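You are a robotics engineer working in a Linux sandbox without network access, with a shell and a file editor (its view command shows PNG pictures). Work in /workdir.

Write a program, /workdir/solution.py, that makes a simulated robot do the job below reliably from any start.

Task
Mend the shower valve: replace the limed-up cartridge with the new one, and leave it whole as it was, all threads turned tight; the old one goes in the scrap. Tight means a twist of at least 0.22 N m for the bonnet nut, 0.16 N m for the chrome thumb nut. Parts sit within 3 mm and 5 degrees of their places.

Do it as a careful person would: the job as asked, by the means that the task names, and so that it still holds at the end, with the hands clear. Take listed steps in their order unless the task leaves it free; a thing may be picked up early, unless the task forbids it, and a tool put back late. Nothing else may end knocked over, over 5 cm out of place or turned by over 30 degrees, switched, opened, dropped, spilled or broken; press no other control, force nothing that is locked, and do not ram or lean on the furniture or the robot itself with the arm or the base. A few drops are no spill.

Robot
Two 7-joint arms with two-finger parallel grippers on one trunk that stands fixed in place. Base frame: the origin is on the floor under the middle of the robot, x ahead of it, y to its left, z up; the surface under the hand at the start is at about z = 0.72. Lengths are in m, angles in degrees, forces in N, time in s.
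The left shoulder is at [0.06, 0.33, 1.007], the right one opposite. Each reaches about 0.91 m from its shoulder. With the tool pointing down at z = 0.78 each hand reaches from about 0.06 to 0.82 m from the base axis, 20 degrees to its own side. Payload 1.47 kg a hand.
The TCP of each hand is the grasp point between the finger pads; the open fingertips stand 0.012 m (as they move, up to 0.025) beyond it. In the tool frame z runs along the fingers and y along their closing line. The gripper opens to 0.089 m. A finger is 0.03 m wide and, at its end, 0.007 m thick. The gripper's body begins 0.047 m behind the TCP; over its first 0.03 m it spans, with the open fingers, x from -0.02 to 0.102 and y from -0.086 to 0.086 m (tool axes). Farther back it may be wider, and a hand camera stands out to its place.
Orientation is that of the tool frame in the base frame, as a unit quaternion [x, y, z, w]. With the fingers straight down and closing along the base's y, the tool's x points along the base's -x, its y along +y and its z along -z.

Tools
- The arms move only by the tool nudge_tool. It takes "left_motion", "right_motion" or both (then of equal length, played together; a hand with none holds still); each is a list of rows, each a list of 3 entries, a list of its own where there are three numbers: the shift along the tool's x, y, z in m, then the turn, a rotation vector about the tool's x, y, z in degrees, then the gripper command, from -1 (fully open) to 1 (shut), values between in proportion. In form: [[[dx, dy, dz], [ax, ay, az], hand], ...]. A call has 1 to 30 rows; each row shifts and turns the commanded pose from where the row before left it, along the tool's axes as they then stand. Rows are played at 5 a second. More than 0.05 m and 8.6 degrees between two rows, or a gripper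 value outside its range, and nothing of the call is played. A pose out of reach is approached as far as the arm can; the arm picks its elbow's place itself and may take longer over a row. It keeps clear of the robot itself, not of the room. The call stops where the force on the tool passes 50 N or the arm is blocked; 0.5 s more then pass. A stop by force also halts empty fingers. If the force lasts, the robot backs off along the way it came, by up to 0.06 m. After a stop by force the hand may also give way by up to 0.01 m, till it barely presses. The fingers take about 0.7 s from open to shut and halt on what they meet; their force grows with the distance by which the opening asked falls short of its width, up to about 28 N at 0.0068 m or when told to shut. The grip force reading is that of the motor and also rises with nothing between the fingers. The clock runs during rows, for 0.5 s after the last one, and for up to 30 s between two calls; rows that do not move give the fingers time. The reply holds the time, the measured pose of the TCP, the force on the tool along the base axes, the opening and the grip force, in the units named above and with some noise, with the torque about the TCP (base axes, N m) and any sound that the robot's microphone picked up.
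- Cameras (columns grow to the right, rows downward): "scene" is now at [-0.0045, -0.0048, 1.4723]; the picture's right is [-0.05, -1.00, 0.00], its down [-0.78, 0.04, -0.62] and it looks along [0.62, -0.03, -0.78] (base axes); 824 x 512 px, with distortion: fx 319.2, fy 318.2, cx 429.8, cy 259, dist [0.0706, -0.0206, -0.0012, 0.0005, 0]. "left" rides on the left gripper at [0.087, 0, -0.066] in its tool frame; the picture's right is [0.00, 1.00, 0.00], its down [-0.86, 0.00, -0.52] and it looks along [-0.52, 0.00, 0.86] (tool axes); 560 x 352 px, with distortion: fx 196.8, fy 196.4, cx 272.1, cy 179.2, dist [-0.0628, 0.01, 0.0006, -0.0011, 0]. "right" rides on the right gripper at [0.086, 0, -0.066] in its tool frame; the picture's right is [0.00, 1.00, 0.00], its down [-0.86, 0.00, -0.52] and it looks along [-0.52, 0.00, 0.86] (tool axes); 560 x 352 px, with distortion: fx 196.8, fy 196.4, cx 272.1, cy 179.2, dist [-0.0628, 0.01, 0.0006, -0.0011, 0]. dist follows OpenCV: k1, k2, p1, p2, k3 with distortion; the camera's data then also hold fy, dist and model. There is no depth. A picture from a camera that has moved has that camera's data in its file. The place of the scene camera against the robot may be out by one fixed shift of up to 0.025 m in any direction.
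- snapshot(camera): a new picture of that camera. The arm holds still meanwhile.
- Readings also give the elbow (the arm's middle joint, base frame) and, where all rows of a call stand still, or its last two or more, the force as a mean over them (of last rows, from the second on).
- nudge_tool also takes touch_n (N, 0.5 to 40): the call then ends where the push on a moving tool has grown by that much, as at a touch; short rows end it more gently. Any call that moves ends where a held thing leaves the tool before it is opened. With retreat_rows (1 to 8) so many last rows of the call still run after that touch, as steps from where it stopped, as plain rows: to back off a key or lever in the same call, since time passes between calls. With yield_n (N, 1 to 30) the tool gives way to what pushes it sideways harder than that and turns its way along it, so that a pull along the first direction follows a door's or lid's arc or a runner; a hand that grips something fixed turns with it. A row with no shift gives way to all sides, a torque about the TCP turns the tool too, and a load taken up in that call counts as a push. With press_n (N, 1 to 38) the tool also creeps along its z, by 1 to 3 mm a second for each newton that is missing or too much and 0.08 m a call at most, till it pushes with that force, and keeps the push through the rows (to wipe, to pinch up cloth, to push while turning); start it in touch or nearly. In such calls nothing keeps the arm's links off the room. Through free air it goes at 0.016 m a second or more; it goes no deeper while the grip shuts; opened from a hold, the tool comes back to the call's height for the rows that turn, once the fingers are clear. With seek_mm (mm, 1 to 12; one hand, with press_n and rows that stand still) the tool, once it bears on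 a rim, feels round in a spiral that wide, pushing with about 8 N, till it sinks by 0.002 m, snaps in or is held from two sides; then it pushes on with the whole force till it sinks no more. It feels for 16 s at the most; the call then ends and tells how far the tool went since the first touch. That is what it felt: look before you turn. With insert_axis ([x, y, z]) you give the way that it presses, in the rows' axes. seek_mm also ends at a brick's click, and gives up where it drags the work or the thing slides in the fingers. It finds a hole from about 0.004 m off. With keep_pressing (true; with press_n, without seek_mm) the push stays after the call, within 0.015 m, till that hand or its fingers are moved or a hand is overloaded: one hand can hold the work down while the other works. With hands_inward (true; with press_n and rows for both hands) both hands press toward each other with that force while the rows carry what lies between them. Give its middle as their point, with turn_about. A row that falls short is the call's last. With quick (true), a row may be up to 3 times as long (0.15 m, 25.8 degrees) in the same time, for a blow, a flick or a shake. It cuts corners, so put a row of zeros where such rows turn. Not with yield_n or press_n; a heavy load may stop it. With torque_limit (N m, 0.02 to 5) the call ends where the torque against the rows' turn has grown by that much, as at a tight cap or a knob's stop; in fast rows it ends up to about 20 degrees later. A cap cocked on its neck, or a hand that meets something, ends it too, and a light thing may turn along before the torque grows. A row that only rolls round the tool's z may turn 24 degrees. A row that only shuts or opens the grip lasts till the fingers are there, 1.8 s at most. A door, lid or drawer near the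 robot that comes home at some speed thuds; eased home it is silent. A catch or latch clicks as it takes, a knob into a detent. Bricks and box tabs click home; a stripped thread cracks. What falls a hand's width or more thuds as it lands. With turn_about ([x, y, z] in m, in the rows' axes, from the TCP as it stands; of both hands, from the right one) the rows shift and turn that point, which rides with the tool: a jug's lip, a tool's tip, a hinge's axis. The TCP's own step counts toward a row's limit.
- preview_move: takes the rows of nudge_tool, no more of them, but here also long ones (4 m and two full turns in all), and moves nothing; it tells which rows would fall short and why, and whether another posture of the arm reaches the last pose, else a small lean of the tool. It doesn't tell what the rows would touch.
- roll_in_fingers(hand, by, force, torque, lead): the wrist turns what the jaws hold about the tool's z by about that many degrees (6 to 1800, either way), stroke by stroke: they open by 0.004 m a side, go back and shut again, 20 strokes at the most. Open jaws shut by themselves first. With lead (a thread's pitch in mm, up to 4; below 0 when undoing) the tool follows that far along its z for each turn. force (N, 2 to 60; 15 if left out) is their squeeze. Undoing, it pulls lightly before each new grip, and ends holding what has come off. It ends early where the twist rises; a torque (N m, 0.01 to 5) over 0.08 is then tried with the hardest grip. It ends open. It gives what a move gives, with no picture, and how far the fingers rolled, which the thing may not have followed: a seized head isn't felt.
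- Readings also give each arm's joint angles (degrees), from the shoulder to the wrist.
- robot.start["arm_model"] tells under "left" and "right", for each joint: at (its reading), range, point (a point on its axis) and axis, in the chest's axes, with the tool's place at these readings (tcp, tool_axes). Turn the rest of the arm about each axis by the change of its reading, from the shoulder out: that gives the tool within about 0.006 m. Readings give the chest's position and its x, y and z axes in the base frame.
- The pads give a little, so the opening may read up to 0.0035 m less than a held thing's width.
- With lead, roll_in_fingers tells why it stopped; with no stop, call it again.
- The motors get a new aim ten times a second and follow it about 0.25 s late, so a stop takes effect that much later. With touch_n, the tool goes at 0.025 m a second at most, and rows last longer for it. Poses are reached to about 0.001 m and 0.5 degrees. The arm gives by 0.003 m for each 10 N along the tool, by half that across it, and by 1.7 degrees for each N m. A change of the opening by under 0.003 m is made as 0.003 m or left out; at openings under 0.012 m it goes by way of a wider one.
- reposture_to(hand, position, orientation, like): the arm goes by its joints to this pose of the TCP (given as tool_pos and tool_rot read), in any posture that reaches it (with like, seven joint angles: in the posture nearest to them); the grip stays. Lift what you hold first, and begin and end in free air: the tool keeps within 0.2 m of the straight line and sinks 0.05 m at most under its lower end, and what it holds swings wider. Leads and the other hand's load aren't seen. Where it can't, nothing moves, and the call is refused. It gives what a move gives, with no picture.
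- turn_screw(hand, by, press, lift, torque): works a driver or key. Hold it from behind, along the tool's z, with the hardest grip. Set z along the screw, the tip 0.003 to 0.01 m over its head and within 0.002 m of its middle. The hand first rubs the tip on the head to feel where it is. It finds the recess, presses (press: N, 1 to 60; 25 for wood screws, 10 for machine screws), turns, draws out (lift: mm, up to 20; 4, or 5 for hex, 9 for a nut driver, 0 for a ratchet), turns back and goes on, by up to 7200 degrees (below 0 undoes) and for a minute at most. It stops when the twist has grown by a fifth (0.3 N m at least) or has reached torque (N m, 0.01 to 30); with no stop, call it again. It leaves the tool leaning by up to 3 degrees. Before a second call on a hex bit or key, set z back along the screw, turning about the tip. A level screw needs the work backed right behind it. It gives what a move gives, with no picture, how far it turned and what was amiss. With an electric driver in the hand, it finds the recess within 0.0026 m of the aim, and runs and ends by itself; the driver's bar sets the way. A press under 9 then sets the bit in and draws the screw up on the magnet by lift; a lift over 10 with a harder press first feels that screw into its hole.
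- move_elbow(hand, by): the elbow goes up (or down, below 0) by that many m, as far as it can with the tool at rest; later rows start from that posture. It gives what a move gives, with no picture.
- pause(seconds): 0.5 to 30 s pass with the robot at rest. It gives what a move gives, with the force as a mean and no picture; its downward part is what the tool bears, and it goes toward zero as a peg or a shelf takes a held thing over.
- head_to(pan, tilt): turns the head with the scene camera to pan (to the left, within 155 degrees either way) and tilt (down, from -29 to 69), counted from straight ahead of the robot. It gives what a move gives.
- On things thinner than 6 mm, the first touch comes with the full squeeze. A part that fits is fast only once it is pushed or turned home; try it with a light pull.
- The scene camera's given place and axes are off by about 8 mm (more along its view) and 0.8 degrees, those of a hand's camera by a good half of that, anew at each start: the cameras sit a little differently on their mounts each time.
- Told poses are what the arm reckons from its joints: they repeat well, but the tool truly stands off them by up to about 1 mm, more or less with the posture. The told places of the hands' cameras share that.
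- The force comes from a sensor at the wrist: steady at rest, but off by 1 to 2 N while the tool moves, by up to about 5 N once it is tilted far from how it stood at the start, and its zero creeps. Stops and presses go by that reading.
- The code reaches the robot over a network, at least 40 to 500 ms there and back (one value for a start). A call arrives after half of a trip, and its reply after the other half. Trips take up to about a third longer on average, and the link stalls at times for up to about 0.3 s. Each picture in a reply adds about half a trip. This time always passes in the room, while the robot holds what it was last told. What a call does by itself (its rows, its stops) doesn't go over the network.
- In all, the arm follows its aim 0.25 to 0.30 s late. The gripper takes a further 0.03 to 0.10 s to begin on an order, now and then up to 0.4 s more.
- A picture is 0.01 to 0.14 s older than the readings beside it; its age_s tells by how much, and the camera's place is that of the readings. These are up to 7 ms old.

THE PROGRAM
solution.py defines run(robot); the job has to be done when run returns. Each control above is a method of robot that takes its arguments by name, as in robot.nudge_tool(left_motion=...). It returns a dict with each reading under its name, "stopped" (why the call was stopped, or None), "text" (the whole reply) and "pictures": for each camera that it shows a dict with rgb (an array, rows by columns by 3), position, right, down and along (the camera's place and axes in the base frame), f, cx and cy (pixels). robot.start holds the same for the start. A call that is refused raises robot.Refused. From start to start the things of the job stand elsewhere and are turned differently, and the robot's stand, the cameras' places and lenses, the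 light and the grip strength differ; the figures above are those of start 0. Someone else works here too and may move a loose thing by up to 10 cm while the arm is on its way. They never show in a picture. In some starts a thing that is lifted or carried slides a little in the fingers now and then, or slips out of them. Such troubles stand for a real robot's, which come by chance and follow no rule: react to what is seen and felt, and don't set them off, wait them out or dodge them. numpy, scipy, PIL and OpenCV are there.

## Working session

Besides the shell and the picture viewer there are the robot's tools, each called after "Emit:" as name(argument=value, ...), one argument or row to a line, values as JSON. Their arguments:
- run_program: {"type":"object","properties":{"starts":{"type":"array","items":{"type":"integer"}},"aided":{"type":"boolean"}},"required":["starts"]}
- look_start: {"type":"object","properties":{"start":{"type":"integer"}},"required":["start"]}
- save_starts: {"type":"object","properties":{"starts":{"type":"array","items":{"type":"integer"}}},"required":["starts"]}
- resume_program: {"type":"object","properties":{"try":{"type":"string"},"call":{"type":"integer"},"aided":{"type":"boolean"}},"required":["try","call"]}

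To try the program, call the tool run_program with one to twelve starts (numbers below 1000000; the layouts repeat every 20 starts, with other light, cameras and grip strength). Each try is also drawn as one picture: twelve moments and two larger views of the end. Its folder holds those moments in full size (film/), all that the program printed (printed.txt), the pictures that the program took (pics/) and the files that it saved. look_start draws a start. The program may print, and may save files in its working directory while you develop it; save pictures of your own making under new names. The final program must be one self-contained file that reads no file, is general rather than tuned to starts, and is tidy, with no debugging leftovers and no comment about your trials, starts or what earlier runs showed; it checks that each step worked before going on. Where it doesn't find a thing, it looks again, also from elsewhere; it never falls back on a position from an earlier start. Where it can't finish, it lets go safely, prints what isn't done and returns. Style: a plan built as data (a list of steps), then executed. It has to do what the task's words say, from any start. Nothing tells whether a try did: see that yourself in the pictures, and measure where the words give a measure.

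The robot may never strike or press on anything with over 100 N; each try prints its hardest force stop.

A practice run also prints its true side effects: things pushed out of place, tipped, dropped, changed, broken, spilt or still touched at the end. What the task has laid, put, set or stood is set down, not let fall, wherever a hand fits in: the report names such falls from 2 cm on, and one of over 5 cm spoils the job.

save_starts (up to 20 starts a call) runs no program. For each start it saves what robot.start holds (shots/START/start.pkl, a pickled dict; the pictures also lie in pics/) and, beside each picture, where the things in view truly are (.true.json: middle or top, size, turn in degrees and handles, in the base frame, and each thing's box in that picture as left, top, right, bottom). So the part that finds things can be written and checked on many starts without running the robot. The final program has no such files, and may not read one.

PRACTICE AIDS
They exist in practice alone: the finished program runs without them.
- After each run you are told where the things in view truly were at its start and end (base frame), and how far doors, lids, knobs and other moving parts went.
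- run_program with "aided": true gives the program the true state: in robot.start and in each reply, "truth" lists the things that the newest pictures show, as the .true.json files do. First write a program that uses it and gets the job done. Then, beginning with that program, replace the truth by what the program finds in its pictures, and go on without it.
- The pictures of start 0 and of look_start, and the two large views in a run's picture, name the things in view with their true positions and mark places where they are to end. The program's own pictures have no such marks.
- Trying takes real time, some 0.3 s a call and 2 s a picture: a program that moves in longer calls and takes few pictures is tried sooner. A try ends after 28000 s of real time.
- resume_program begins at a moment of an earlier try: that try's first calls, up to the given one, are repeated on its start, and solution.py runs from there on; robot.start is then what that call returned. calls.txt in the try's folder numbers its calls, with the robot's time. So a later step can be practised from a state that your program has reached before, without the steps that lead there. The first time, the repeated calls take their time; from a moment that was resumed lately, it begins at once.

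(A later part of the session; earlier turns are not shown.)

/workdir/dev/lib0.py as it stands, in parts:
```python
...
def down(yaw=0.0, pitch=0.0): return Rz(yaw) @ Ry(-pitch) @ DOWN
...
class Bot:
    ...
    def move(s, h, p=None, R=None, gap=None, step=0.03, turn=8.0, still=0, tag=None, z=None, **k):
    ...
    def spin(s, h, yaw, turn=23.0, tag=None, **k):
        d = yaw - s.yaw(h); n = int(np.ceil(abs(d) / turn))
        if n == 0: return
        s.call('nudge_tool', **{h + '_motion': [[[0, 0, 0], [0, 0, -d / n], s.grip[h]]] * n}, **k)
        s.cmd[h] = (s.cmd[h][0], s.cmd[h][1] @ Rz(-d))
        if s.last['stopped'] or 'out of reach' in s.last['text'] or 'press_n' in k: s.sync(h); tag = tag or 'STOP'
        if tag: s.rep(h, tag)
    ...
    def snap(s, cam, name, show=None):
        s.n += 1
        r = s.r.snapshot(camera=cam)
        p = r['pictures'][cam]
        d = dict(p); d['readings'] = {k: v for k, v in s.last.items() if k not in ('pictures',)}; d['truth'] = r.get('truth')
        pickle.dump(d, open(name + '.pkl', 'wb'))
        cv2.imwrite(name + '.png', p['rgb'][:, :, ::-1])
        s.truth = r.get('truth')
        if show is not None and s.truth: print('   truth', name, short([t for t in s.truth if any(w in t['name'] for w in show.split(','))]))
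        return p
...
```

```bash
cd /workdir/dev && cat > geo.py <<'EOF'
import numpy as np, cv2, pickle, json
def proj(p,P):
    A=np.array([p['right'],p['down'],p['along']]); c=(np.asarray(P)-p['position'])@A.T
    x=c[...,0]/c[...,2]; y=c[...,1]/c[...,2]; k1,k2,p1,p2,k3=p['dist']; r2=x*x+y*y
    g=1+k1*r2+k2*r2*r2
    u=p['f']*(x*g+2*p1*x*y+p2*(r2+2*x*x))+p['cx']; v=p['fy']*(y*g+p1*(r2+2*y*y)+2*p2*x*y)+p['cy']
    bad=(c[...,2]<0.01)|(r2>4)
    return np.where(bad,-99,u),np.where(bad,-99,v)
def top(p,c,z,hx,hy,res):
    xs=np.arange(hx,-hx,-res); ys=np.arange(hy,-hy,-res)
    X,Y=np.meshgrid(c[0]+xs,c[1]+ys,indexing='ij')
    u,v=proj(p,np.stack([X,Y,np.full_like(X,z)],-1))
    return cv2.remap(p['rgb'],u.astype('f4'),v.astype('f4'),cv2.INTER_CUBIC)
def truth0(i):
    out=[]
    for c in ['scene','left','right']: out+=json.load(open(f'/workdir/shots/{i}/pics/000_{c}.true.json'))['things']
    return out
EOF
python3 - <<'EOF'
from geo import *
T=[]
for i in range(20):
    s=pickle.load(open(f'/workdir/shots/{i}/start.pkl','rb'))
    V=[t for t in truth0(i) if t['name']=='face plate'][0]['centre']
    im=top(s['pictures']['scene'],[V[0]+0.08,V[1]],0.72,0.42,0.85,0.005)
    for d in np.arange(-0.8,0.81,0.1): cv2.circle(im,(int((0.85-d)/0.005),int(0.5/0.005)),1,(255,255,0),-1)
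    for d in np.arange(-0.3,0.41,0.1): cv2.circle(im,(int(0.45/0.005),int((0.5-d)/0.005)),1,(0,255,255),-1)
    cv2.putText(im,str(i),(3,15),0,0.5,(0,255,0)); T.append(im[:168,:340])
cv2.imwrite('/workdir/pics/a.png',np.vstack([np.hstack(T[k:k+4]) for k in range(0,20,4)])[:,:,::-1])
EOF
```

```text
(no output)
```

View /workdir/pics/a.png

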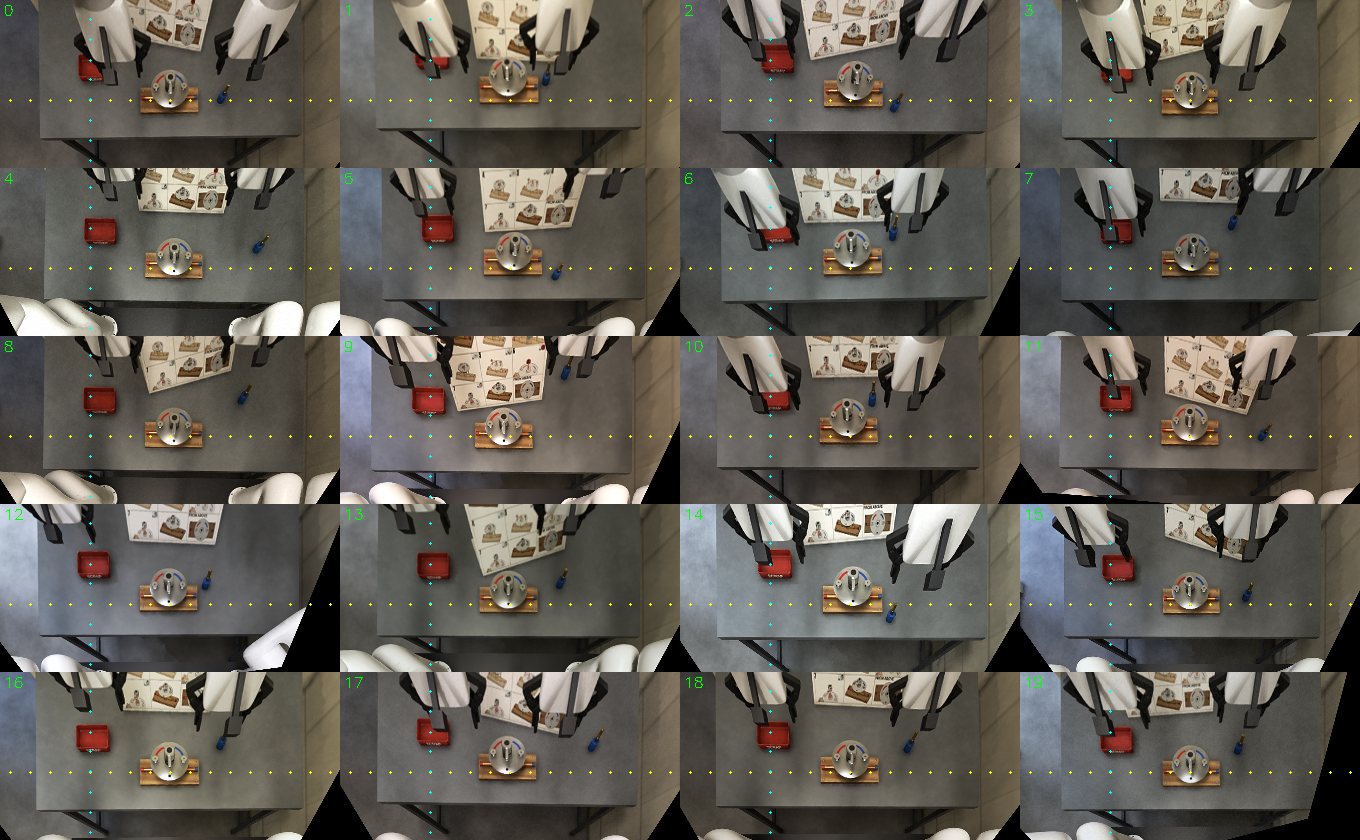

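```bash
cd /workdir/dev && cat > e11.py <<'EOF'
def run(robot):
    b = Bot(robot)
    T=robot.start['truth']
    V=np.array([t for t in T if t['name']=='face plate'][0]['centre'][:2])
    C=[t for t in T if t['name']=='new cartridge']
    b.move('right',[0.33,-0.42,1.05],down())
    b.move('left',[0.33,0.42,1.05],down(20))
    b.snap('scene','sc')
    if not C: C=[t for t in b.truth if t['name']=='new cartridge']
    C=np.array(C[0]['centre'][:2])
    for h,sg in (('left',1),('right',-1)):
        b.spin(h,sg*60)
        for i,(yaw,off,z) in enumerate([(60,0.087,0.95),(90,0.087,0.90),(90,0.0,0.90),(150,0.1,0.98),(180,0.07,0.90),(180,0.0,0.90),(230,0.087,0.90),(270,0.0,0.90)]):
            yaw*=sg
            p=V+off*np.array([np.cos(np.radians(yaw)),np.sin(np.radians(yaw))])
            b.move(h,[*p,z],down(yaw),still=1)
            b.snap(h,'%s%d'%(h,i))
        b.spin(h,sg*120)
        if h=='left':
            b.move(h,[0.33,0.42,1.0],down(120))
    h='right'
    for i,(yaw,off,z) in enumerate([(-150,0.087,0.92),(-150,0.087,0.86),(-150,0.03,0.86),(-60,0.0,0.86)]):
        p=C+off*np.array([np.cos(np.radians(yaw)),np.sin(np.radians(yaw))])
        if i==0: b.move(h,[*p,z],down(yaw))
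        if np.linalg.norm(C-V)<0.21: z=max(z,0.9)
        b.move(h,[*p,z],down(yaw),still=1)
        b.snap(h,'cart%d'%i)
EOF
cat lib0.py e11.py > ../solution.py
```

```text
(no output)
```

Emit:
run_program(
  starts=[1,2,3,4,5,6,7,8,9,10,13,14],
  aided=true,
)

```text
start 1: the program ran to its end; ended at 75 s after 49 calls; force stops 0; side effects: none; picture: runs/013_start1/film.png
truly, at the start (base frame, m): new cartridge middle [0.62, -0.126, 0.77], turned 96.0 degrees; face plate middle [0.575, 0.05, 0.814], turned -90.0 degrees; stop ring middle [0.575, 0.05, 0.83], turned -90.0 degrees; shower handle middle [0.555, 0.05, 0.85], turned -90.0 degrees; chrome thumb nut middle [0.575, 0.11, 0.814], turned -90.0 degrees; chrome thumb nut middle [0.575, -0.01, 0.814], turned -90.0 degrees; scrap top [0.735, 0.41, 0.724], turned -90.0 degrees
truly, at the end (base frame, m): new cartridge middle [0.62, -0.126, 0.77], turned 96.0 degrees; face plate middle [0.575, 0.05, 0.814], turned -90.0 degrees; shower handle middle [0.555, 0.05, 0.85], turned -90.0 degrees; chrome thumb nut middle [0.575, 0.11, 0.814], turned -90.0 degrees; chrome thumb nut middle [0.575, -0.01, 0.814], turned -90.0 degrees; scrap top [0.735, 0.41, 0.724], turned -90.0 degrees; shower valve leaflet middle [0.819, -0.01, 0.853], turned -92.0 degrees

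start 2: the program ran to its end; ended at 63 s after 49 calls; force stops 0; side effects: none; picture: runs/013_start2/film.png
truly, at the start (base frame, m): new cartridge middle [0.513, -0.296, 0.77], turned 123.0 degrees; face plate middle [0.575, -0.1, 0.814], turned -90.0 degrees; stop ring middle [0.575, -0.1, 0.83], turned -90.0 degrees; shower handle middle [0.555, -0.1, 0.85], turned -90.0 degrees; chrome thumb nut middle [0.575, -0.04, 0.814], turned -90.0 degrees; chrome thumb nut middle [0.575, -0.16, 0.814], turned -90.0 degrees; scrap top [0.735, 0.26, 0.724], turned -90.0 degrees
truly, at the end (base frame, m): new cartridge middle [0.513, -0.296, 0.77], turned 123.0 degrees; face plate middle [0.575, -0.1, 0.814], turned -90.0 degrees; shower handle middle [0.555, -0.1, 0.85], turned -90.0 degrees; chrome thumb nut middle [0.575, -0.04, 0.814], turned -90.0 degrees; chrome thumb nut middle [0.575, -0.16, 0.814], turned -90.0 degrees; scrap top [0.735, 0.26, 0.724], turned -90.0 degrees; shower valve leaflet middle [0.877, -0.082, 0.853], turned -79.0 degrees

start 3: the program ran to its end; ended at 59 s after 49 calls; force stops 0; side effects: none; picture: runs/013_start3/film.png
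truly, at the start (base frame, m): new cartridge middle [0.738, -0.179, 0.77], turned -118.0 degrees; face plate middle [0.575, -0.05, 0.814], turned -90.0 degrees; shower handle middle [0.555, -0.05, 0.85], turned -90.0 degrees; chrome thumb nut middle [0.575, 0.01, 0.814], turned -90.0 degrees; chrome thumb nut middle [0.575, -0.11, 0.814], turned -90.0 degrees; scrap top [0.735, 0.31, 0.724], turned -90.0 degrees
truly, at the end (base frame, m): new cartridge middle [0.738, -0.179, 0.77], turned -118.0 degrees; face plate middle [0.575, -0.05, 0.814], turned -90.0 degrees; shower handle middle [0.555, -0.05, 0.85], turned -90.0 degrees; chrome thumb nut middle [0.575, 0.01, 0.814], turned -90.0 degrees; chrome thumb nut middle [0.575, -0.11, 0.814], turned -90.0 degrees; scrap top [0.735, 0.31, 0.724], turned -90.0 degrees; shower valve leaflet middle [0.928, -0.045, 0.853], turned -76.0 degrees

start 4: the program ran to its end; ended at 66 s after 49 calls; force stops 0; side effects: none; picture: runs/013_start4/film.png
truly, at the start (base frame, m): new cartridge middle [0.465, -0.406, 0.77], turned 159.0 degrees; face plate middle [0.375, 0.0, 0.814], turned -90.0 degrees; stop ring middle [0.375, 0.0, 0.83], turned -90.0 degrees; shower handle middle [0.355, 0.0, 0.85], turned -90.0 degrees; chrome thumb nut middle [0.375, 0.06, 0.814], turned -90.0 degrees; chrome thumb nut middle [0.375, -0.06, 0.814], turned -90.0 degrees; scrap top [0.535, 0.36, 0.724], turned -90.0 degrees; scrap tray middle [0.535, 0.36, 0.735], turned -90.0 degrees; shower valve leaflet middle [0.743, -0.035, 0.853], turned -91.0 degrees
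truly, at the end (base frame, m): new cartridge middle [0.465, -0.406, 0.77], turned 159.0 degrees; face plate middle [0.375, 0.0, 0.814], turned -90.0 degrees; shower handle middle [0.355, 0.0, 0.85], turned -90.0 degrees; chrome thumb nut middle [0.375, 0.06, 0.814], turned -90.0 degrees; chrome thumb nut middle [0.375, -0.06, 0.814], turned -90.0 degrees; scrap top [0.535, 0.36, 0.724], turned -90.0 degrees; scrap tray middle [0.535, 0.36, 0.735], turned -90.0 degrees

start 5: the program ran to its end; ended at 72 s after 49 calls; force stops 0; side effects: none; picture: runs/013_start5/film.png
truly, at the start (base frame, m): new cartridge middle [0.408, -0.257, 0.77], turned -103.0 degrees; face plate middle [0.475, -0.05, 0.814], turned -90.0 degrees; stop ring middle [0.475, -0.05, 0.83], turned -90.0 degrees; shower handle middle [0.455, -0.05, 0.85], turned -90.0 degrees; chrome thumb nut middle [0.475, 0.01, 0.814], turned -90.0 degrees; chrome thumb nut middle [0.475, -0.11, 0.814], turned -90.0 degrees; scrap top [0.635, 0.31, 0.724], turned -90.0 degrees; scrap tray middle [0.635, 0.31, 0.735], turned -90.0 degrees; shower valve leaflet middle [0.736, -0.121, 0.853], turned -87.0 degrees
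truly, at the end (base frame, m): new cartridge middle [0.408, -0.257, 0.77], turned -103.0 degrees; face plate middle [0.475, -0.05, 0.814], turned -90.0 degrees; shower handle middle [0.455, -0.05, 0.85], turned -90.0 degrees; chrome thumb nut middle [0.475, 0.01, 0.814], turned -90.0 degrees; chrome thumb nut middle [0.475, -0.11, 0.814], turned -90.0 degrees; scrap top [0.635, 0.31, 0.724], turned -90.0 degrees; shower valve leaflet middle [0.736, -0.121, 0.853], turned -87.0 degrees; scrap tray middle [0.635, 0.31, 0.735], turned -90.0 degrees

start 6: the program ran to its end; ended at 70 s after 49 calls; force stops 0; side effects: none; picture: runs/013_start6/film.png
truly, at the start (base frame, m): new cartridge middle [0.697, -0.141, 0.77], turned 169.0 degrees; face plate middle [0.575, 0.05, 0.814], turned -90.0 degrees; stop ring middle [0.575, 0.05, 0.83], turned -90.0 degrees; shower handle middle [0.555, 0.05, 0.85], turned -90.0 degrees; chrome thumb nut middle [0.575, 0.11, 0.814], turned -90.0 degrees; chrome thumb nut middle [0.575, -0.01, 0.814], turned -90.0 degrees; scrap top [0.735, 0.41, 0.724], turned -90.0 degrees
truly, at the end (base frame, m): new cartridge middle [0.697, -0.141, 0.77], turned 169.0 degrees; face plate middle [0.575, 0.05, 0.814], turned -90.0 degrees; shower handle middle [0.555, 0.05, 0.85], turned -90.0 degrees; chrome thumb nut middle [0.575, 0.11, 0.814], turned -90.0 degrees; chrome thumb nut middle [0.575, -0.01, 0.814], turned -90.0 degrees; scrap top [0.735, 0.41, 0.724], turned -90.0 degrees; shower valve leaflet middle [0.872, 0.073, 0.853], turned -90.0 degrees

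start 7: the program ran to its end; ended at 62 s after 49 calls; force stops 0; side effects: none; picture: runs/013_start7/film.png
truly, at the start (base frame, m): new cartridge middle [0.717, -0.307, 0.77], turned 133.0 degrees; face plate middle [0.525, -0.1, 0.814], turned -90.0 degrees; shower handle middle [0.505, -0.1, 0.85], turned -90.0 degrees; chrome thumb nut middle [0.525, -0.04, 0.814], turned -90.0 degrees; chrome thumb nut middle [0.525, -0.16, 0.814], turned -90.0 degrees; scrap top [0.685, 0.26, 0.724], turned -90.0 degrees
truly, at the end (base frame, m): new cartridge middle [0.717, -0.307, 0.77], turned 133.0 degrees; face plate middle [0.525, -0.1, 0.814], turned -90.0 degrees; shower handle middle [0.505, -0.1, 0.85], turned -90.0 degrees; chrome thumb nut middle [0.525, -0.04, 0.814], turned -90.0 degrees; chrome thumb nut middle [0.525, -0.16, 0.814], turned -90.0 degrees; scrap top [0.685, 0.26, 0.724], turned -90.0 degrees; shower valve leaflet middle [0.933, -0.168, 0.853], turned -92.0 degrees

start 8: the program ran to its end; ended at 60 s after 49 calls; force stops 0; side effects: none; picture: runs/013_start8/film.png
truly, at the start (base frame, m): new cartridge middle [0.557, -0.332, 0.77], turned 99.0 degrees; face plate middle [0.375, 0.0, 0.814], turned -90.0 degrees; shower handle middle [0.355, 0.0, 0.85], turned -90.0 degrees; chrome thumb nut middle [0.375, 0.06, 0.814], turned -90.0 degrees; chrome thumb nut middle [0.375, -0.06, 0.814], turned -90.0 degrees; scrap top [0.535, 0.36, 0.724], turned -90.0 degrees; scrap tray middle [0.535, 0.36, 0.735], turned -90.0 degrees; shower valve leaflet middle [0.735, -0.051, 0.853], turned -73.0 degrees
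truly, at the end (base frame, m): new cartridge middle [0.557, -0.332, 0.77], turned 99.0 degrees; face plate middle [0.375, 0.0, 0.814], turned -90.0 degrees; shower handle middle [0.355, 0.0, 0.85], turned -90.0 degrees; chrome thumb nut middle [0.375, 0.06, 0.814], turned -90.0 degrees; chrome thumb nut middle [0.375, -0.06, 0.814], turned -90.0 degrees; scrap top [0.535, 0.36, 0.724], turned -90.0 degrees; shower valve leaflet middle [0.735, -0.051, 0.853], turned -73.0 degrees; scrap tray middle [0.535, 0.36, 0.735], turned -90.0 degrees

start 9: the program ran to its end; ended at 69 s after 49 calls; force stops 0; side effects: none; picture: runs/013_start9/film.png
truly, at the start (base frame, m): new cartridge middle [0.735, -0.3, 0.77], turned 108.0 degrees; face plate middle [0.425, 0.0, 0.814], turned -90.0 degrees; shower handle middle [0.405, 0.0, 0.85], turned -90.0 degrees; chrome thumb nut middle [0.425, 0.06, 0.814], turned -90.0 degrees; chrome thumb nut middle [0.425, -0.06, 0.814], turned -90.0 degrees; scrap top [0.585, 0.36, 0.724], turned -90.0 degrees; shower valve leaflet middle [0.676, 0.034, 0.853], turned -81.0 degrees
truly, at the end (base frame, m): new cartridge middle [0.735, -0.3, 0.77], turned 108.0 degrees; face plate middle [0.425, 0.0, 0.814], turned -90.0 degrees; shower handle middle [0.405, 0.0, 0.85], turned -90.0 degrees; chrome thumb nut middle [0.425, 0.06, 0.814], turned -90.0 degrees; chrome thumb nut middle [0.425, -0.06, 0.814], turned -90.0 degrees; scrap top [0.585, 0.36, 0.724], turned -90.0 degrees; shower valve leaflet middle [0.676, 0.034, 0.853], turned -81.0 degrees; scrap tray middle [0.585, 0.36, 0.735], turned -90.0 degrees

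start 10: the program ran to its end; ended at 63 s after 49 calls; force stops 0; side effects: none; picture: runs/013_start10/film.png
truly, at the start (base frame, m): new cartridge middle [0.72, -0.066, 0.77], turned 66.0 degrees; face plate middle [0.575, 0.05, 0.814], turned -90.0 degrees; stop ring middle [0.575, 0.05, 0.83], turned -90.0 degrees; shower handle middle [0.555, 0.05, 0.85], turned -90.0 degrees; chrome thumb nut middle [0.575, 0.11, 0.814], turned -90.0 degrees; chrome thumb nut middle [0.575, -0.01, 0.814], turned -90.0 degrees; scrap top [0.735, 0.41, 0.724], turned -90.0 degrees
truly, at the end (base frame, m): new cartridge middle [0.72, -0.066, 0.77], turned 66.0 degrees; face plate middle [0.575, 0.05, 0.814], turned -90.0 degrees; shower handle middle [0.555, 0.05, 0.85], turned -90.0 degrees; chrome thumb nut middle [0.575, 0.11, 0.814], turned -90.0 degrees; chrome thumb nut middle [0.575, -0.01, 0.814], turned -90.0 degrees; scrap top [0.735, 0.41, 0.724], turned -90.0 degrees; shower valve leaflet middle [0.944, 0.02, 0.853], turned -89.0 degrees

start 13: the program ran to its end; ended at 66 s after 49 calls; force stops 0; side effects: none; picture: runs/013_start13/film.png
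truly, at the start (base frame, m): new cartridge middle [0.505, -0.249, 0.77], turned 100.0 degrees; face plate middle [0.425, 0.0, 0.814], turned -90.0 degrees; shower handle middle [0.405, 0.0, 0.85], turned -90.0 degrees; chrome thumb nut middle [0.425, 0.06, 0.814], turned -90.0 degrees; chrome thumb nut middle [0.425, -0.06, 0.814], turned -90.0 degrees; scrap top [0.585, 0.36, 0.724], turned -90.0 degrees; shower valve leaflet middle [0.706, -0.044, 0.853], turned -71.0 degrees; scrap tray middle [0.585, 0.36, 0.735], turned -90.0 degrees
truly, at the end (base frame, m): new cartridge middle [0.505, -0.249, 0.77], turned 100.0 degrees; face plate middle [0.425, 0.0, 0.814], turned -90.0 degrees; shower handle middle [0.405, 0.0, 0.85], turned -90.0 degrees; chrome thumb nut middle [0.425, 0.06, 0.814], turned -90.0 degrees; chrome thumb nut middle [0.425, -0.06, 0.814], turned -90.0 degrees; scrap top [0.585, 0.36, 0.724], turned -90.0 degrees; shower valve leaflet middle [0.706, -0.044, 0.853], turned -71.0 degrees; scrap tray middle [0.585, 0.36, 0.735], turned -90.0 degrees

start 14: the program ran to its end; ended at 74 s after 49 calls; force stops 0; side effects: none; picture: runs/013_start14/film.png
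truly, at the start (base frame, m): new cartridge middle [0.491, -0.179, 0.77], turned 11.0 degrees; face plate middle [0.575, 0.0, 0.814], turned -90.0 degrees; shower handle middle [0.555, 0.0, 0.85], turned -90.0 degrees; chrome thumb nut middle [0.575, 0.06, 0.814], turned -90.0 degrees; chrome thumb nut middle [0.575, -0.06, 0.814], turned -90.0 degrees; scrap top [0.735, 0.36, 0.724], turned -90.0 degrees
truly, at the end (base frame, m): new cartridge middle [0.491, -0.179, 0.77], turned 11.0 degrees; face plate middle [0.575, 0.0, 0.814], turned -90.0 degrees; stop ring middle [0.575, 0.0, 0.83], turned -90.0 degrees; shower handle middle [0.555, 0.0, 0.85], turned -90.0 degrees; chrome thumb nut middle [0.575, 0.06, 0.814], turned -90.0 degrees; chrome thumb nut middle [0.575, -0.06, 0.814], turned -90.0 degrees; scrap top [0.735, 0.36, 0.724], turned -90.0 degrees
```

```bash
cd /workdir; ls runs | tail -12 | tr '\n' ' '
```

```text
013_start1 013_start10 013_start13 013_start14 013_start2 013_start3 013_start4 013_start5 013_start6 013_start7 013_start8 013_start9 
```

```bash
cd /workdir/dev && grep -h -A1 STOP ../runs/013_*/printed.txt | grep '>>' | cut -c1-150 | sort | uniq -c | head -5; python3 - <<'EOF'
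from geo import *
T=[]
for i,n in [(4,'left1'),(5,'right4'),(9,'left5'),(13,'right2'),(14,'left3'),(2,'right7')]:
    p=pickle.load(open(f'/workdir/runs/013_start{i}/{n}.pkl','rb'))
    V=[t for t in truth0(i) if t['name']=='face plate'][0]['centre']
    T.append(top(p,V,0.807,0.1,0.1,0.0005)[:400,:400])
C=[]
for i,n in [(4,'cart1'),(5,'cart1'),(9,'cart2'),(13,'cart0'),(14,'cart1'),(2,'cart3')]:
    p=pickle.load(open(f'/workdir/runs/013_start{i}/{n}.pkl','rb'))
    V=[t for t in truth0(i) if t['name']=='new cartridge'][0]['centre']
    C.append(top(p,V,0.762,0.04,0.04,0.0004)[:200,:200])
cv2.imwrite('/workdir/pics/a.png',np.vstack([np.hstack(T[:3]),np.hstack(T[3:]),np.hstack(C)])[:,:,::-1])
EOF
```

```text
(no output)
```

View /workdir/pics/a.png

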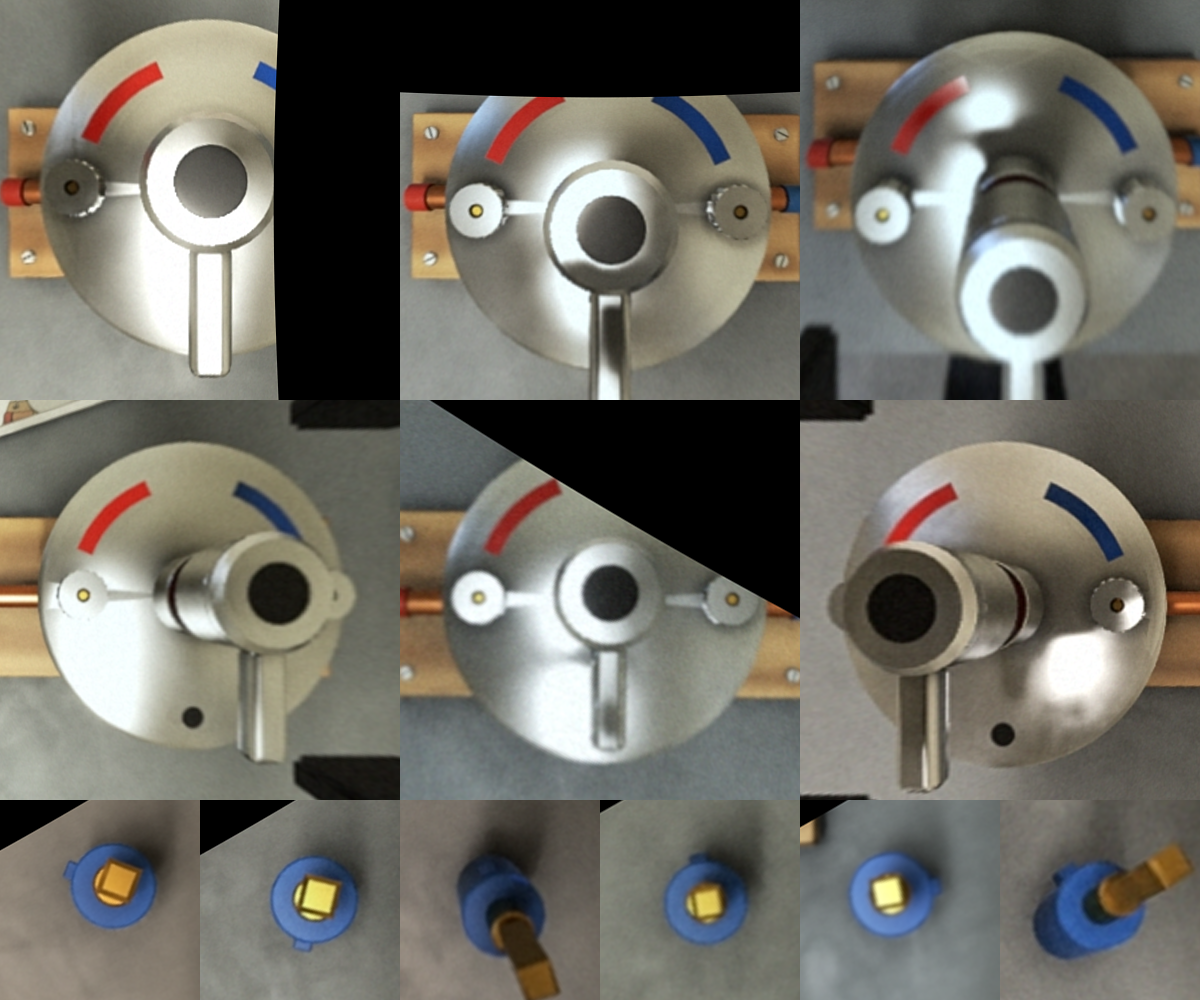

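```bash
cd /workdir/dev && cat > p1_geom.py <<'EOF'
# ---------------------------------------------------------------- geometry

def turn_z(degrees):
    return Rot.from_euler("z", degrees, degrees=True).as_matrix()


def heading(degrees):
    return np.array([np.cos(np.radians(degrees)), np.sin(np.radians(degrees))])


def bearing(vector):
    return float(np.degrees(np.arctan2(vector[1], vector[0])))


def wrap(degrees, period=360.0):
    return (degrees + period / 2) % period - period / 2


def circle(radius, z, centre=(0.0, 0.0), start=0.0, end=360.0, spacing=0.002):
    """An outline is an array of rows: a point and the edge's direction there."""
    count = max(12, int(np.radians(end - start) * radius / spacing))
    a = np.radians(start + (end - start) * (np.arange(count) + 0.5) / count)
    return np.stack([centre[0] + radius * np.cos(a), centre[1] + radius * np.sin(a),
                     0 * a + z, -np.sin(a), np.cos(a), 0 * a], axis=1)


def line(start, end, spacing=0.001):
    start, end = np.array(start, float), np.array(end, float)
    length = np.linalg.norm(end - start)
    count = max(2, int(length / spacing))
    share = (np.arange(count)[:, None] + 0.5) / count
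    return np.hstack([start + share * (end - start), np.tile((end - start) / length, (count, 1))])


def square(side, z):
    a, b = side / 2, side / 2 - 0.0012
    edge = line((a, -b, z), (a, b, z), 0.0006)
    return np.vstack([placed(edge, np.zeros(3), turn_z(90 * k)) for k in range(4)])


def placed(outline, position, rotation):
    return np.hstack([outline[:, :3] @ rotation.T + position, outline[:, 3:] @ rotation.T])

EOF
cat > p2_view.py <<'EOF'
# ---------------------------------------------------------------- pictures

class View:
    """A picture with its camera; mount is the camera's small offset from its told place."""

    def __init__(self, picture, mount=np.zeros(6)):
        self.picture = picture
        self.rgb = cv2.GaussianBlur(np.asarray(picture["rgb"], np.float32), (0, 0), 0.6)
        self.slopes = [cv2.Scharr(self.rgb, -1, 1 - k, k) / 32 for k in (0, 1)]
        self.told = np.array([picture[k] for k in ("right", "down", "along")], float)
        self.set_mount(mount)

    def set_mount(self, mount):
        self.position = np.array(self.picture["position"]) + mount[:3] @ self.told
        self.axes = Rot.from_rotvec(mount[3:]).as_matrix() @ self.told

    def project(self, points):
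        p = self.picture
        local = (points - self.position) @ self.axes.T
        depth = np.maximum(local[..., 2], 1e-3)
        x, y = local[..., 0] / depth, local[..., 1] / depth
        k1, k2, p1, p2, k3 = p.get("dist", np.zeros(5))
        r2 = x * x + y * y
        gain = 1 + r2 * (k1 + r2 * (k2 + r2 * k3))
        u = p["f"] * (x * gain + 2 * p1 * x * y + p2 * (r2 + 2 * x * x)) + p["cx"]
        v = p.get("fy", p["f"]) * (y * gain + p1 * (r2 + 2 * y * y) + 2 * p2 * x * y) + p["cy"]
        return np.where((r2 < 3.5)[..., None], np.stack([u, v], axis=-1), -1000.0)

    def shows(self, pixels, margin=3):
        height, width = self.rgb.shape[:2]
        return np.all((pixels > margin) & (pixels < [width - 1 - margin, height - 1 - margin]), axis=-1)

    def plan(self, centre, z, reach, cell):
        """The picture laid out on a level plane: colours, where they are known, and their places."""
        steps = np.arange(-round(reach / cell), round(reach / cell) + 1) * cell
        x, y = np.meshgrid(centre[0] + steps, centre[1] + steps)
        places = np.stack([x, y, np.full_like(x, z)], axis=-1)
        pixels = self.project(places)
        return sample(self.rgb, pixels), self.shows(pixels), places

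    def edges(self, outline, reach):
        """For each point of an outline: the nearest clear edge, its normal and its strength."""
        pixels = self.project(outline[:, :3])
        along = self.project(outline[:, :3] + 1e-4 * outline[:, 3:]) - pixels
        along /= np.linalg.norm(along, axis=1, keepdims=True) + 1e-9
        normal = along[:, ::-1] * [-1, 1]
        steps = np.arange(-reach - 0.5, reach + 0.75, 0.5)
        probes = pixels[:, None] + steps[None, :, None] * normal[:, None]
        slope = np.stack([sample(s, probes) for s in self.slopes], axis=-1)
        across = np.linalg.norm(np.einsum("nsck,nk->nsc", slope, normal), axis=-1)
        askew = np.linalg.norm(np.einsum("nsck,nk->nsc", slope, along), axis=-1)
        before, here, after = across[:, :-2], across[:, 1:-1], across[:, 2:]
        clear = np.maximum(here - askew[:, 1:-1], 0) * ((here >= before) & (here > after))
        best = np.argmax(np.sqrt(clear) * np.exp(-0.5 * (steps[1:-1] / reach) ** 2), axis=1)
        before, here, after, clear = (a[np.arange(len(best)), best] for a in (before, here, after, clear))
        shift = steps[1:-1][best] + 0.25 * (after - before) / np.maximum(2 * here - before - after, 1e-6)
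        strength = np.clip((clear - 1.0) / 5.0, 0, 1) * self.shows(pixels)
        shift = np.where(strength > 0, shift, 0.0)
        return pixels + shift[:, None] * normal, normal, strength


def sample(image, pixels):
    pixels = pixels.astype(np.float32)
    return cv2.remap(image, pixels[..., 0], pixels[..., 1], cv2.INTER_CUBIC, borderMode=cv2.BORDER_REPLICATE)


def fit_edges(lay_out, guess, spread, reaches=(3, 2, 1.5, 1)):
    """Adjusts parameters until the outlines lie on the pictures' edges.

    lay_out(parameters) gives (view, outline) pairs; spread is how far each parameter may be
    from the guess. Returns the parameters and the share of the outlines that was seen."""
    guess, spread = np.array(guess, float), np.array(spread, float)
    scaled = np.zeros(len(guess))

    def misses(x):
        pairs = zip(lay_out(guess + spread * x), found)
        return np.concatenate([np.sum((view.project(outline[:, :3]) - edge) * normal, axis=1)
                               for (view, outline), (edge, normal, _) in pairs])

    for reach in reaches:
        found = [view.edges(outline, reach) for view, outline in lay_out(guess + spread * scaled)]
        strength = np.concatenate([f[2] for f in found])
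        for _ in range(4):
            miss = misses(scaled)
            slope = np.stack([(misses(scaled + 0.01 * e) - miss) / 0.01 for e in np.eye(len(guess))], axis=1)
            weight = strength / (1 + (miss / (0.35 * reach)) ** 2) * (np.abs(slope).max(axis=1) < 1e3)
            scaled -= np.linalg.solve(slope.T @ (slope * weight[:, None]) + np.eye(len(guess)),
                                      slope.T @ (miss * weight) + scaled)
    return guess + spread * scaled, float(np.mean(strength * (np.abs(misses(scaled)) < 0.8)))


def tint(rgb, colour):
    """How strongly each pixel is red, blue or brass, from 0 to 1."""
    r, g, b = np.moveaxis(rgb, -1, 0)
    excess = {"red": r - 1.25 * np.maximum(g, b), "blue": b - 1.2 * r - 0.3 * np.maximum(g - b, 0),
              "brass": np.minimum(r, 1.4 * g) - 1.3 * b}[colour]
    return np.clip(excess / (rgb.max(axis=-1) + 15) / 0.2 - 0.3, 0, 1).astype(np.float32)


def find_arcs(view, near, z, reach, cell=0.002):
    """Finds the face plate by its red and blue arcs: place, turn and how well they match."""
    rgb, known, places = view.plan(near, z, reach + 0.07, cell)
    red, blue = (tint(rgb, colour) * known for colour in ("red", "blue"))
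    steps = np.arange(-round(0.08 / cell), round(0.08 / cell) + 1) * cell
    x, y = np.meshgrid(steps, steps)
    best = (None, 0.0, 0.0)
    for yaw in np.arange(-180, 180, 4.0):
        match = []
        for marks, side in ((red, 1), (blue, -1)):
            radial = np.abs(np.hypot(x, y) - ARC_RADIUS)
            around = np.abs(wrap(np.degrees(np.arctan2(y, x)) - yaw - side * 45))
            arc = (radial < 0.004) & (around < 22)
            rim = (radial < 0.015) & (around < 34) & ~((radial < 0.008) & (around < 27))
            match.append(cv2.filter2D(marks, -1, arc / arc.sum() - rim / rim.sum(), borderType=cv2.BORDER_CONSTANT))
        score = np.sqrt(np.maximum(match[0], 0) * np.maximum(match[1], 0))
        at = np.unravel_index(np.argmax(score), score.shape)
        if score[at] > best[2]:
            best = (places[at], yaw, float(score[at]))
    return best

EOF
cat > head.py <<'EOF'
import cv2
import numpy as np
from scipy.spatial.transform import Rotation as Rot
ARC_RADIUS=0.0615
EOF
cat > t_cal.py <<'EOF'
for f in ('head','p1_geom','p2_view'): exec(open(f'/workdir/dev/{f}.py').read())
import pickle,time,sys
from geo import truth0
D=dict(r1=0.057,r2=0.066,a1=22,a2=68,R=0.0815,dx=-0.066,dr=0.0055,cap=0.011,capz=0.058,hole=0.003,nut=0.012,nz=0.014,ny=0.06)
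def model(D):
    o={}
    for s in (1,-1):
        lo,hi=sorted((s*(D['a1']+2),s*(D['a2']-2)))
        o[f'in{s}']=circle(D['r1'],0,start=lo,end=hi); o[f'out{s}']=circle(D['r2'],0,start=lo,end=hi)
        for k in ('a1','a2'): o[f'{k}{s}']=line([*heading(s*D[k])*(D['r1']+0.0015),0],[*heading(s*D[k])*(D['r2']-0.0015),0])
    o['dot']=circle(D['dr'],0,(D['dx'],0),spacing=0.0015)
    o['cap']=circle(D['cap'],D['capz'])
    o['rim']=circle(D['R'],0,spacing=0.006)
    return np.vstack(list(o.values()))
def load(i,h,ns): return [View(pickle.load(open(f'/workdir/runs/013_start{i}/{h}{n}.pkl','rb'))) for n in ns]
def calib(views,M,V0,yaw0,zs=0.003):
    def lay(p):
        o=placed(M,p[:3],turn_z(p[3]))
        for v in views: v.set_mount(p[4:])
        return [(v,o) for v in views]
    # colour seed
    obs=[]
    for v in views:
        P,yaw,sc=find_arcs(v,V0,0.807,0.03)
        if sc>0.45:
            pts=np.array([P+[*heading(yaw+s*45)*ARC_RADIUS,0] for s in (1,-1)]); obs.append((v,v.project(pts)))
    from scipy.optimize import least_squares
    g=np.array([*V0[:2],0.807,yaw0,0,0,0,0,0,0]); sp=np.array([0.03,0.03,zs,5,.004,.004,.004,.007,.007,.007])
    def res(x):
        p=g+sp*x; pts=np.array([p[:3]+[*heading(p[3]+s*45)*ARC_RADIUS,0] for s in (1,-1)]); out=[x]
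        for v,px in obs: v.set_mount(p[4:]); out.append((v.project(pts)-px).ravel()/1.5)
        return np.concatenate(out)
    p=g+sp*least_squares(res,np.zeros(10),loss='soft_l1').x
    p2,q=fit_edges(lay,p,sp,(4,3,2,1.5,1)); lay(p2)
    return p2,q,p,len(obs)
ST=[1,2,3,4,5,6,7,8,9,10,13,14]
if __name__=='__main__':
    t=time.time()
    for i in ST:
        V=np.array([t for t in truth0(i) if t['name']=='face plate'][0]['centre']); V[2]=0.807
        sc=View(pickle.load(open(f'/workdir/runs/013_start{i}/sc.pkl','rb')))
        P,yaw,s=find_arcs(sc,(0.5,0),0.807,0.35,0.003)
        print(i,'scene',np.round((P-V)*1000),yaw,round(s,2),end=' | ')
        for h in ('left','right'):
            vs=load(i,h,range(8))
            p,q,p0,n=calib(vs,model(D),P,yaw)
            print(n,np.round((p[:3]-V)*1000,1),round(p[3],1),'q%.2f'%q,end=' | ')
            pickle.dump(p,open(f'/tmp/cal{i}{h}.pkl','wb'))
        print()
    print(time.time()-t)
EOF
python3 t_cal.py
```

```text
1 scene [48.  7.  0.] 0.0 0.45 | 5 [ 0.2 -0.2  1.6] 0.0 q0.67 | 5 [-0.  -0.2  2.5] -0.0 q0.66 | 
2 scene [ 27. -14.   0.] 0.0 0.81 | 6 [-0.5 -0.4 -1.4] 0.1 q0.68 | 6 [-0.9 -0.5  0.7] 0.1 q0.71 | 
3 scene [-18.   5.   0.] 0.0 0.76 | 6 [ 0.8 -0.5 -1.6] -0.0 q0.63 | 5 [ 0.2 -0.1  1.5] 0.0 q0.67 | 
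4 scene [  8. -18.   0.] 0.0 0.97 | 5 [ 0.1 -0.1  2.2] -0.1 q0.66 | 5 [ 0.1 -0.7 -1. ] -0.0 q0.68 | 
5 scene [ 25. -10.   0.] 0.0 0.78 | 6 [ 0.2 -0.1 -3.9] 0.0 q0.70 | 6 [ 0.2  0.1 -0.2] 0.0 q0.70 | 
6 scene [ 30. -11.   0.] 0.0 0.89 | 6 [ 0.5 -1.7 -1.4] -0.1 q0.69 | 6 [ 0.3 -0.6 -0.2] 0.0 q0.67 | 
7 scene [14.  4.  0.] 0.0 0.85 | 6 [-0.4 -0.2 -2.7] -0.0 q0.67 | 6 [-0.3 -0.3  2. ] -0.1 q0.68 | 
8 scene [  2. -15.   0.] 0.0 0.88 | 6 [ 0.5 -0.2  0.7] -0.0 q0.67 | 5 [-0.2 -0.1  2. ] 0.2 q0.61 | 
9 scene [-3. 30.  0.] 0.0 0.88 | 5 [-0.1  0.   0.7] 0.0 q0.58 | 6 [ 0.  -0.1 -2.2] -0.0 q0.69 | 
10 scene [21.  7.  0.] 0.0 0.84 | 6 [-0.  -0.5 -1.4] -0.0 q0.67 | 6 [ 0.2 -0.1 -0. ] -0.0 q0.68 | 
13 scene [18.  9.  0.] 0.0 0.89 | 5 [0.4 0.1 0.1] 0.1 q0.67 | 6 [ 0.5 -0.1 -3.6] -0.0 q0.69 | 
14 scene [ 21. -12.   0.] 0.0 0.95 | 6 [ 0.6 -0.3 -0.6] 0.1 q0.62 | 5 [ 0.2 -0.  -2.8] 0.1 q0.63 | 
56.44436979293823
```

```bash
cd /workdir/dev && cat > t_dims.py <<'EOF'
from t_cal import *
keys=['r1','r2','a1','a2','R','dx','dr','cap','capz']
sp0=dict(a1=2,a2=2)
def model2(D):
    o=[]
    def circ(r,z,c,n,lo=0,hi=360):
        a=np.radians(lo+(hi-lo)*(np.arange(n)+.5)/n); return np.stack([c[0]+r*np.cos(a),c[1]+r*np.sin(a),0*a+z,-np.sin(a),np.cos(a),0*a],1)
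    for s in (1,-1):
        lo,hi=sorted((s*25,s*65))
        o+= [circ(D['r1'],0,(0,0),20,lo,hi),circ(D['r2'],0,(0,0),20,lo,hi)]
        for k in ('a1','a2'): o.append(line([*heading(s*D[k])*0.0585,0],[*heading(s*D[k])*0.0646,0]))
    o+=[circ(D['dr'],0,(D['dx'],0),20),circ(D['cap'],D['capz'],(0,0),36),circ(D['R'],0,(0,0),80)]
    return np.vstack(o)
A=[]
for i in ST:
    for h in ('left','right'):
        vs=load(i,h,range(8)); p=pickle.load(open(f'/tmp/cal{i}{h}.pkl','rb'))
        g=np.r_[p,[D[k] for k in keys]]; sp=np.r_[[0.03,0.03,0.003,5,.004,.004,.004,.007,.007,.007],[sp0.get(k,0.002) for k in keys]]
        def lay(p):
            o=placed(model2(dict(zip(keys,p[10:]))),p[:3],turn_z(p[3]))
            for v in vs: v.set_mount(p[4:10])
            return [(v,o) for v in vs]
        r,q=fit_edges(lay,g,sp,(3,3,2,1.5,1)); A.append(np.r_[r[10:],q])
A=np.array(A)
for k,m,s in zip(keys+['q'],np.median(A,0),A.std(0)): print(k,round(m,5),round(s,5))
EOF
python3 t_dims.py
```

```text
r1 0.05731 9e-05
r2 0.06583 0.00013
a1 22.09565 0.07208
a2 67.84419 0.06425
R 0.08136 0.0001
dx -0.0647 0.0001
dr 0.00568 0.00016
cap 0.01086 7e-05
capz 0.05839 0.00012
q 0.69838 0.01523
```

```bash
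cd /workdir/dev && cat > t_ov.py <<'EOF'
from t_cal import *
D.update(r1=0.0573,r2=0.0658,R=0.0814,dx=-0.0647,dr=0.0057,cap=0.0109,capz=0.0584)
def L(run,n,m=np.zeros(6)): return View(pickle.load(open(f'/workdir/runs/{run}/{n}.pkl','rb')),m)
def crop(v,o,c=None,half=45,S=5):
    px=v.project(o[:,:3]); c=px.mean(0) if c is None else c
    M=np.array([[S,0,(half-c[0])*S],[0,S,(half-c[1])*S]],float)
    im=cv2.warpAffine(v.picture['rgb'],M,(2*half*S,2*half*S),flags=cv2.INTER_CUBIC)
    for q in (px-c+half)*S: cv2.circle(im,(int(round(q[0])),int(round(q[1]))),1,(0,255,0),-1)
    return im
def save(T,cols,name='a'):
    while len(T)%cols: T.append(T[0]*0)
    cv2.imwrite(f'/workdir/pics/{name}.png',np.vstack([np.hstack(T[k:k+cols]) for k in range(0,len(T),cols)])[:,:,::-1])
if __name__=='__main__':
    vs=[L('005_start0',n) for n in 'a0 a2 a4 a5 a6 a7 a9'.split()]+[L('008_start0',n) for n in 'e1 e3 e4'.split()]+[L('006_start0','b1')]
    p,q,_,n=calib(vs,model(D),[0.525,-0.05],0,0.0001); print(p.round(4),q); m=p[4:]; pickle.dump(m,open('/tmp/m0.pkl','wb'))
    def fit(v,o,P,yaw):
        r,q=fit_edges(lambda p:[(v,placed(o,[p[0],p[1],P[2]],turn_z(p[2])))],[P[0],P[1],yaw],[0.003,0.003,3]); print(r.round(4),round(q,2))
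        return placed(o,[r[0],r[1],P[2]],turn_z(r[2]))
    ring=np.vstack([circle(0.016,0.011),square(0.012,0.011)]); nut=np.vstack([circle(0.012,0.014),circle(0.003,0.014)])
    bon=np.vstack([circle(0.0265,0.029),circle(0.01,0.029)])
    han=np.vstack([circle(0.0109,0.0304),circle(0.0185,0.030),circle(0.022,0.027)]+[line((-0.026,s*0.006,0.024),(-0.06,s*0.006,0.024),0.002) for s in (1,-1)])
    cart=np.vstack([circle(0.0175,0.043),square(0.0104,0.1)]+[line((-0.018,s*0.0035,0.033),(-0.0215,s*0.0035,0.033)) for s in (1,-1)]+[line((-0.0215,-0.003,0.033),(-0.0215,0.003,0.033))])
    T=[]
    v=L('005_start0','a8',m); T.append(crop(v,fit(v,ring,[0.445,0.27,0.72],20),half=40))
    v=L('008_start0','e0',m); T.append(crop(v,fit(v,nut,[0.446,0.351,0.72],20),half=40))
    v=L('009_start0','f4',m); T.append(crop(v,fit(v,bon,[0.566,0.391,0.72],20),half=50,S=4))
    v=L('005_start0','a1',m); T.append(crop(v,placed(han,[0.525,-0.05,0.835],turn_z(0)),half=100,S=2))
    for i,n in ((4,'cart1'),(5,'cart2'),(13,'cart2'),(2,'cart3')):
        V=np.array([t for t in truth0(i) if t['name']=='face plate'][0]['centre'])
        p,*_=calib(load(i,'right',range(8)),model(D),V,0,0.0001)
        t=[t for t in truth0(i) if t['name']=='new cartridge'][0]
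        v=L(f'013_start{i}',n,p[4:]); yaw=t['yaw']+90; P=np.array(t['centre'][:2])+0.002*heading(yaw); print(P,yaw)
        T.append(crop(v,fit(v,cart,[*P,0.72],yaw),half=40))
    save(T,4)
EOF
python3 t_ov.py
```

```text
[ 5.248e-01 -4.990e-02  8.070e-01  3.843e-01 -2.600e-03 -6.000e-04
  2.300e-03  2.200e-03 -9.800e-03  1.120e-02] 0.6813268083004742
[ 0.4434  0.27   21.1273] 0.55
[ 0.4455  0.3507 19.9982] 0.82
[ 0.566   0.3915 20.4825] 0.82
[ 0.46428326 -0.40786716] 249.0
[  0.4639  -0.408  248.3535] 0.77
[ 0.40994874 -0.2574499 ] -13.0
[  0.4105  -0.2562 -13.2595] 0.58
[ 0.50303038 -0.2493473 ] 190.0
[  0.5047  -0.2491 188.571 ] 0.68
[ 0.51132266 -0.29708928] 213.0
[  0.5099  -0.2964 212.3006] 0.82
```

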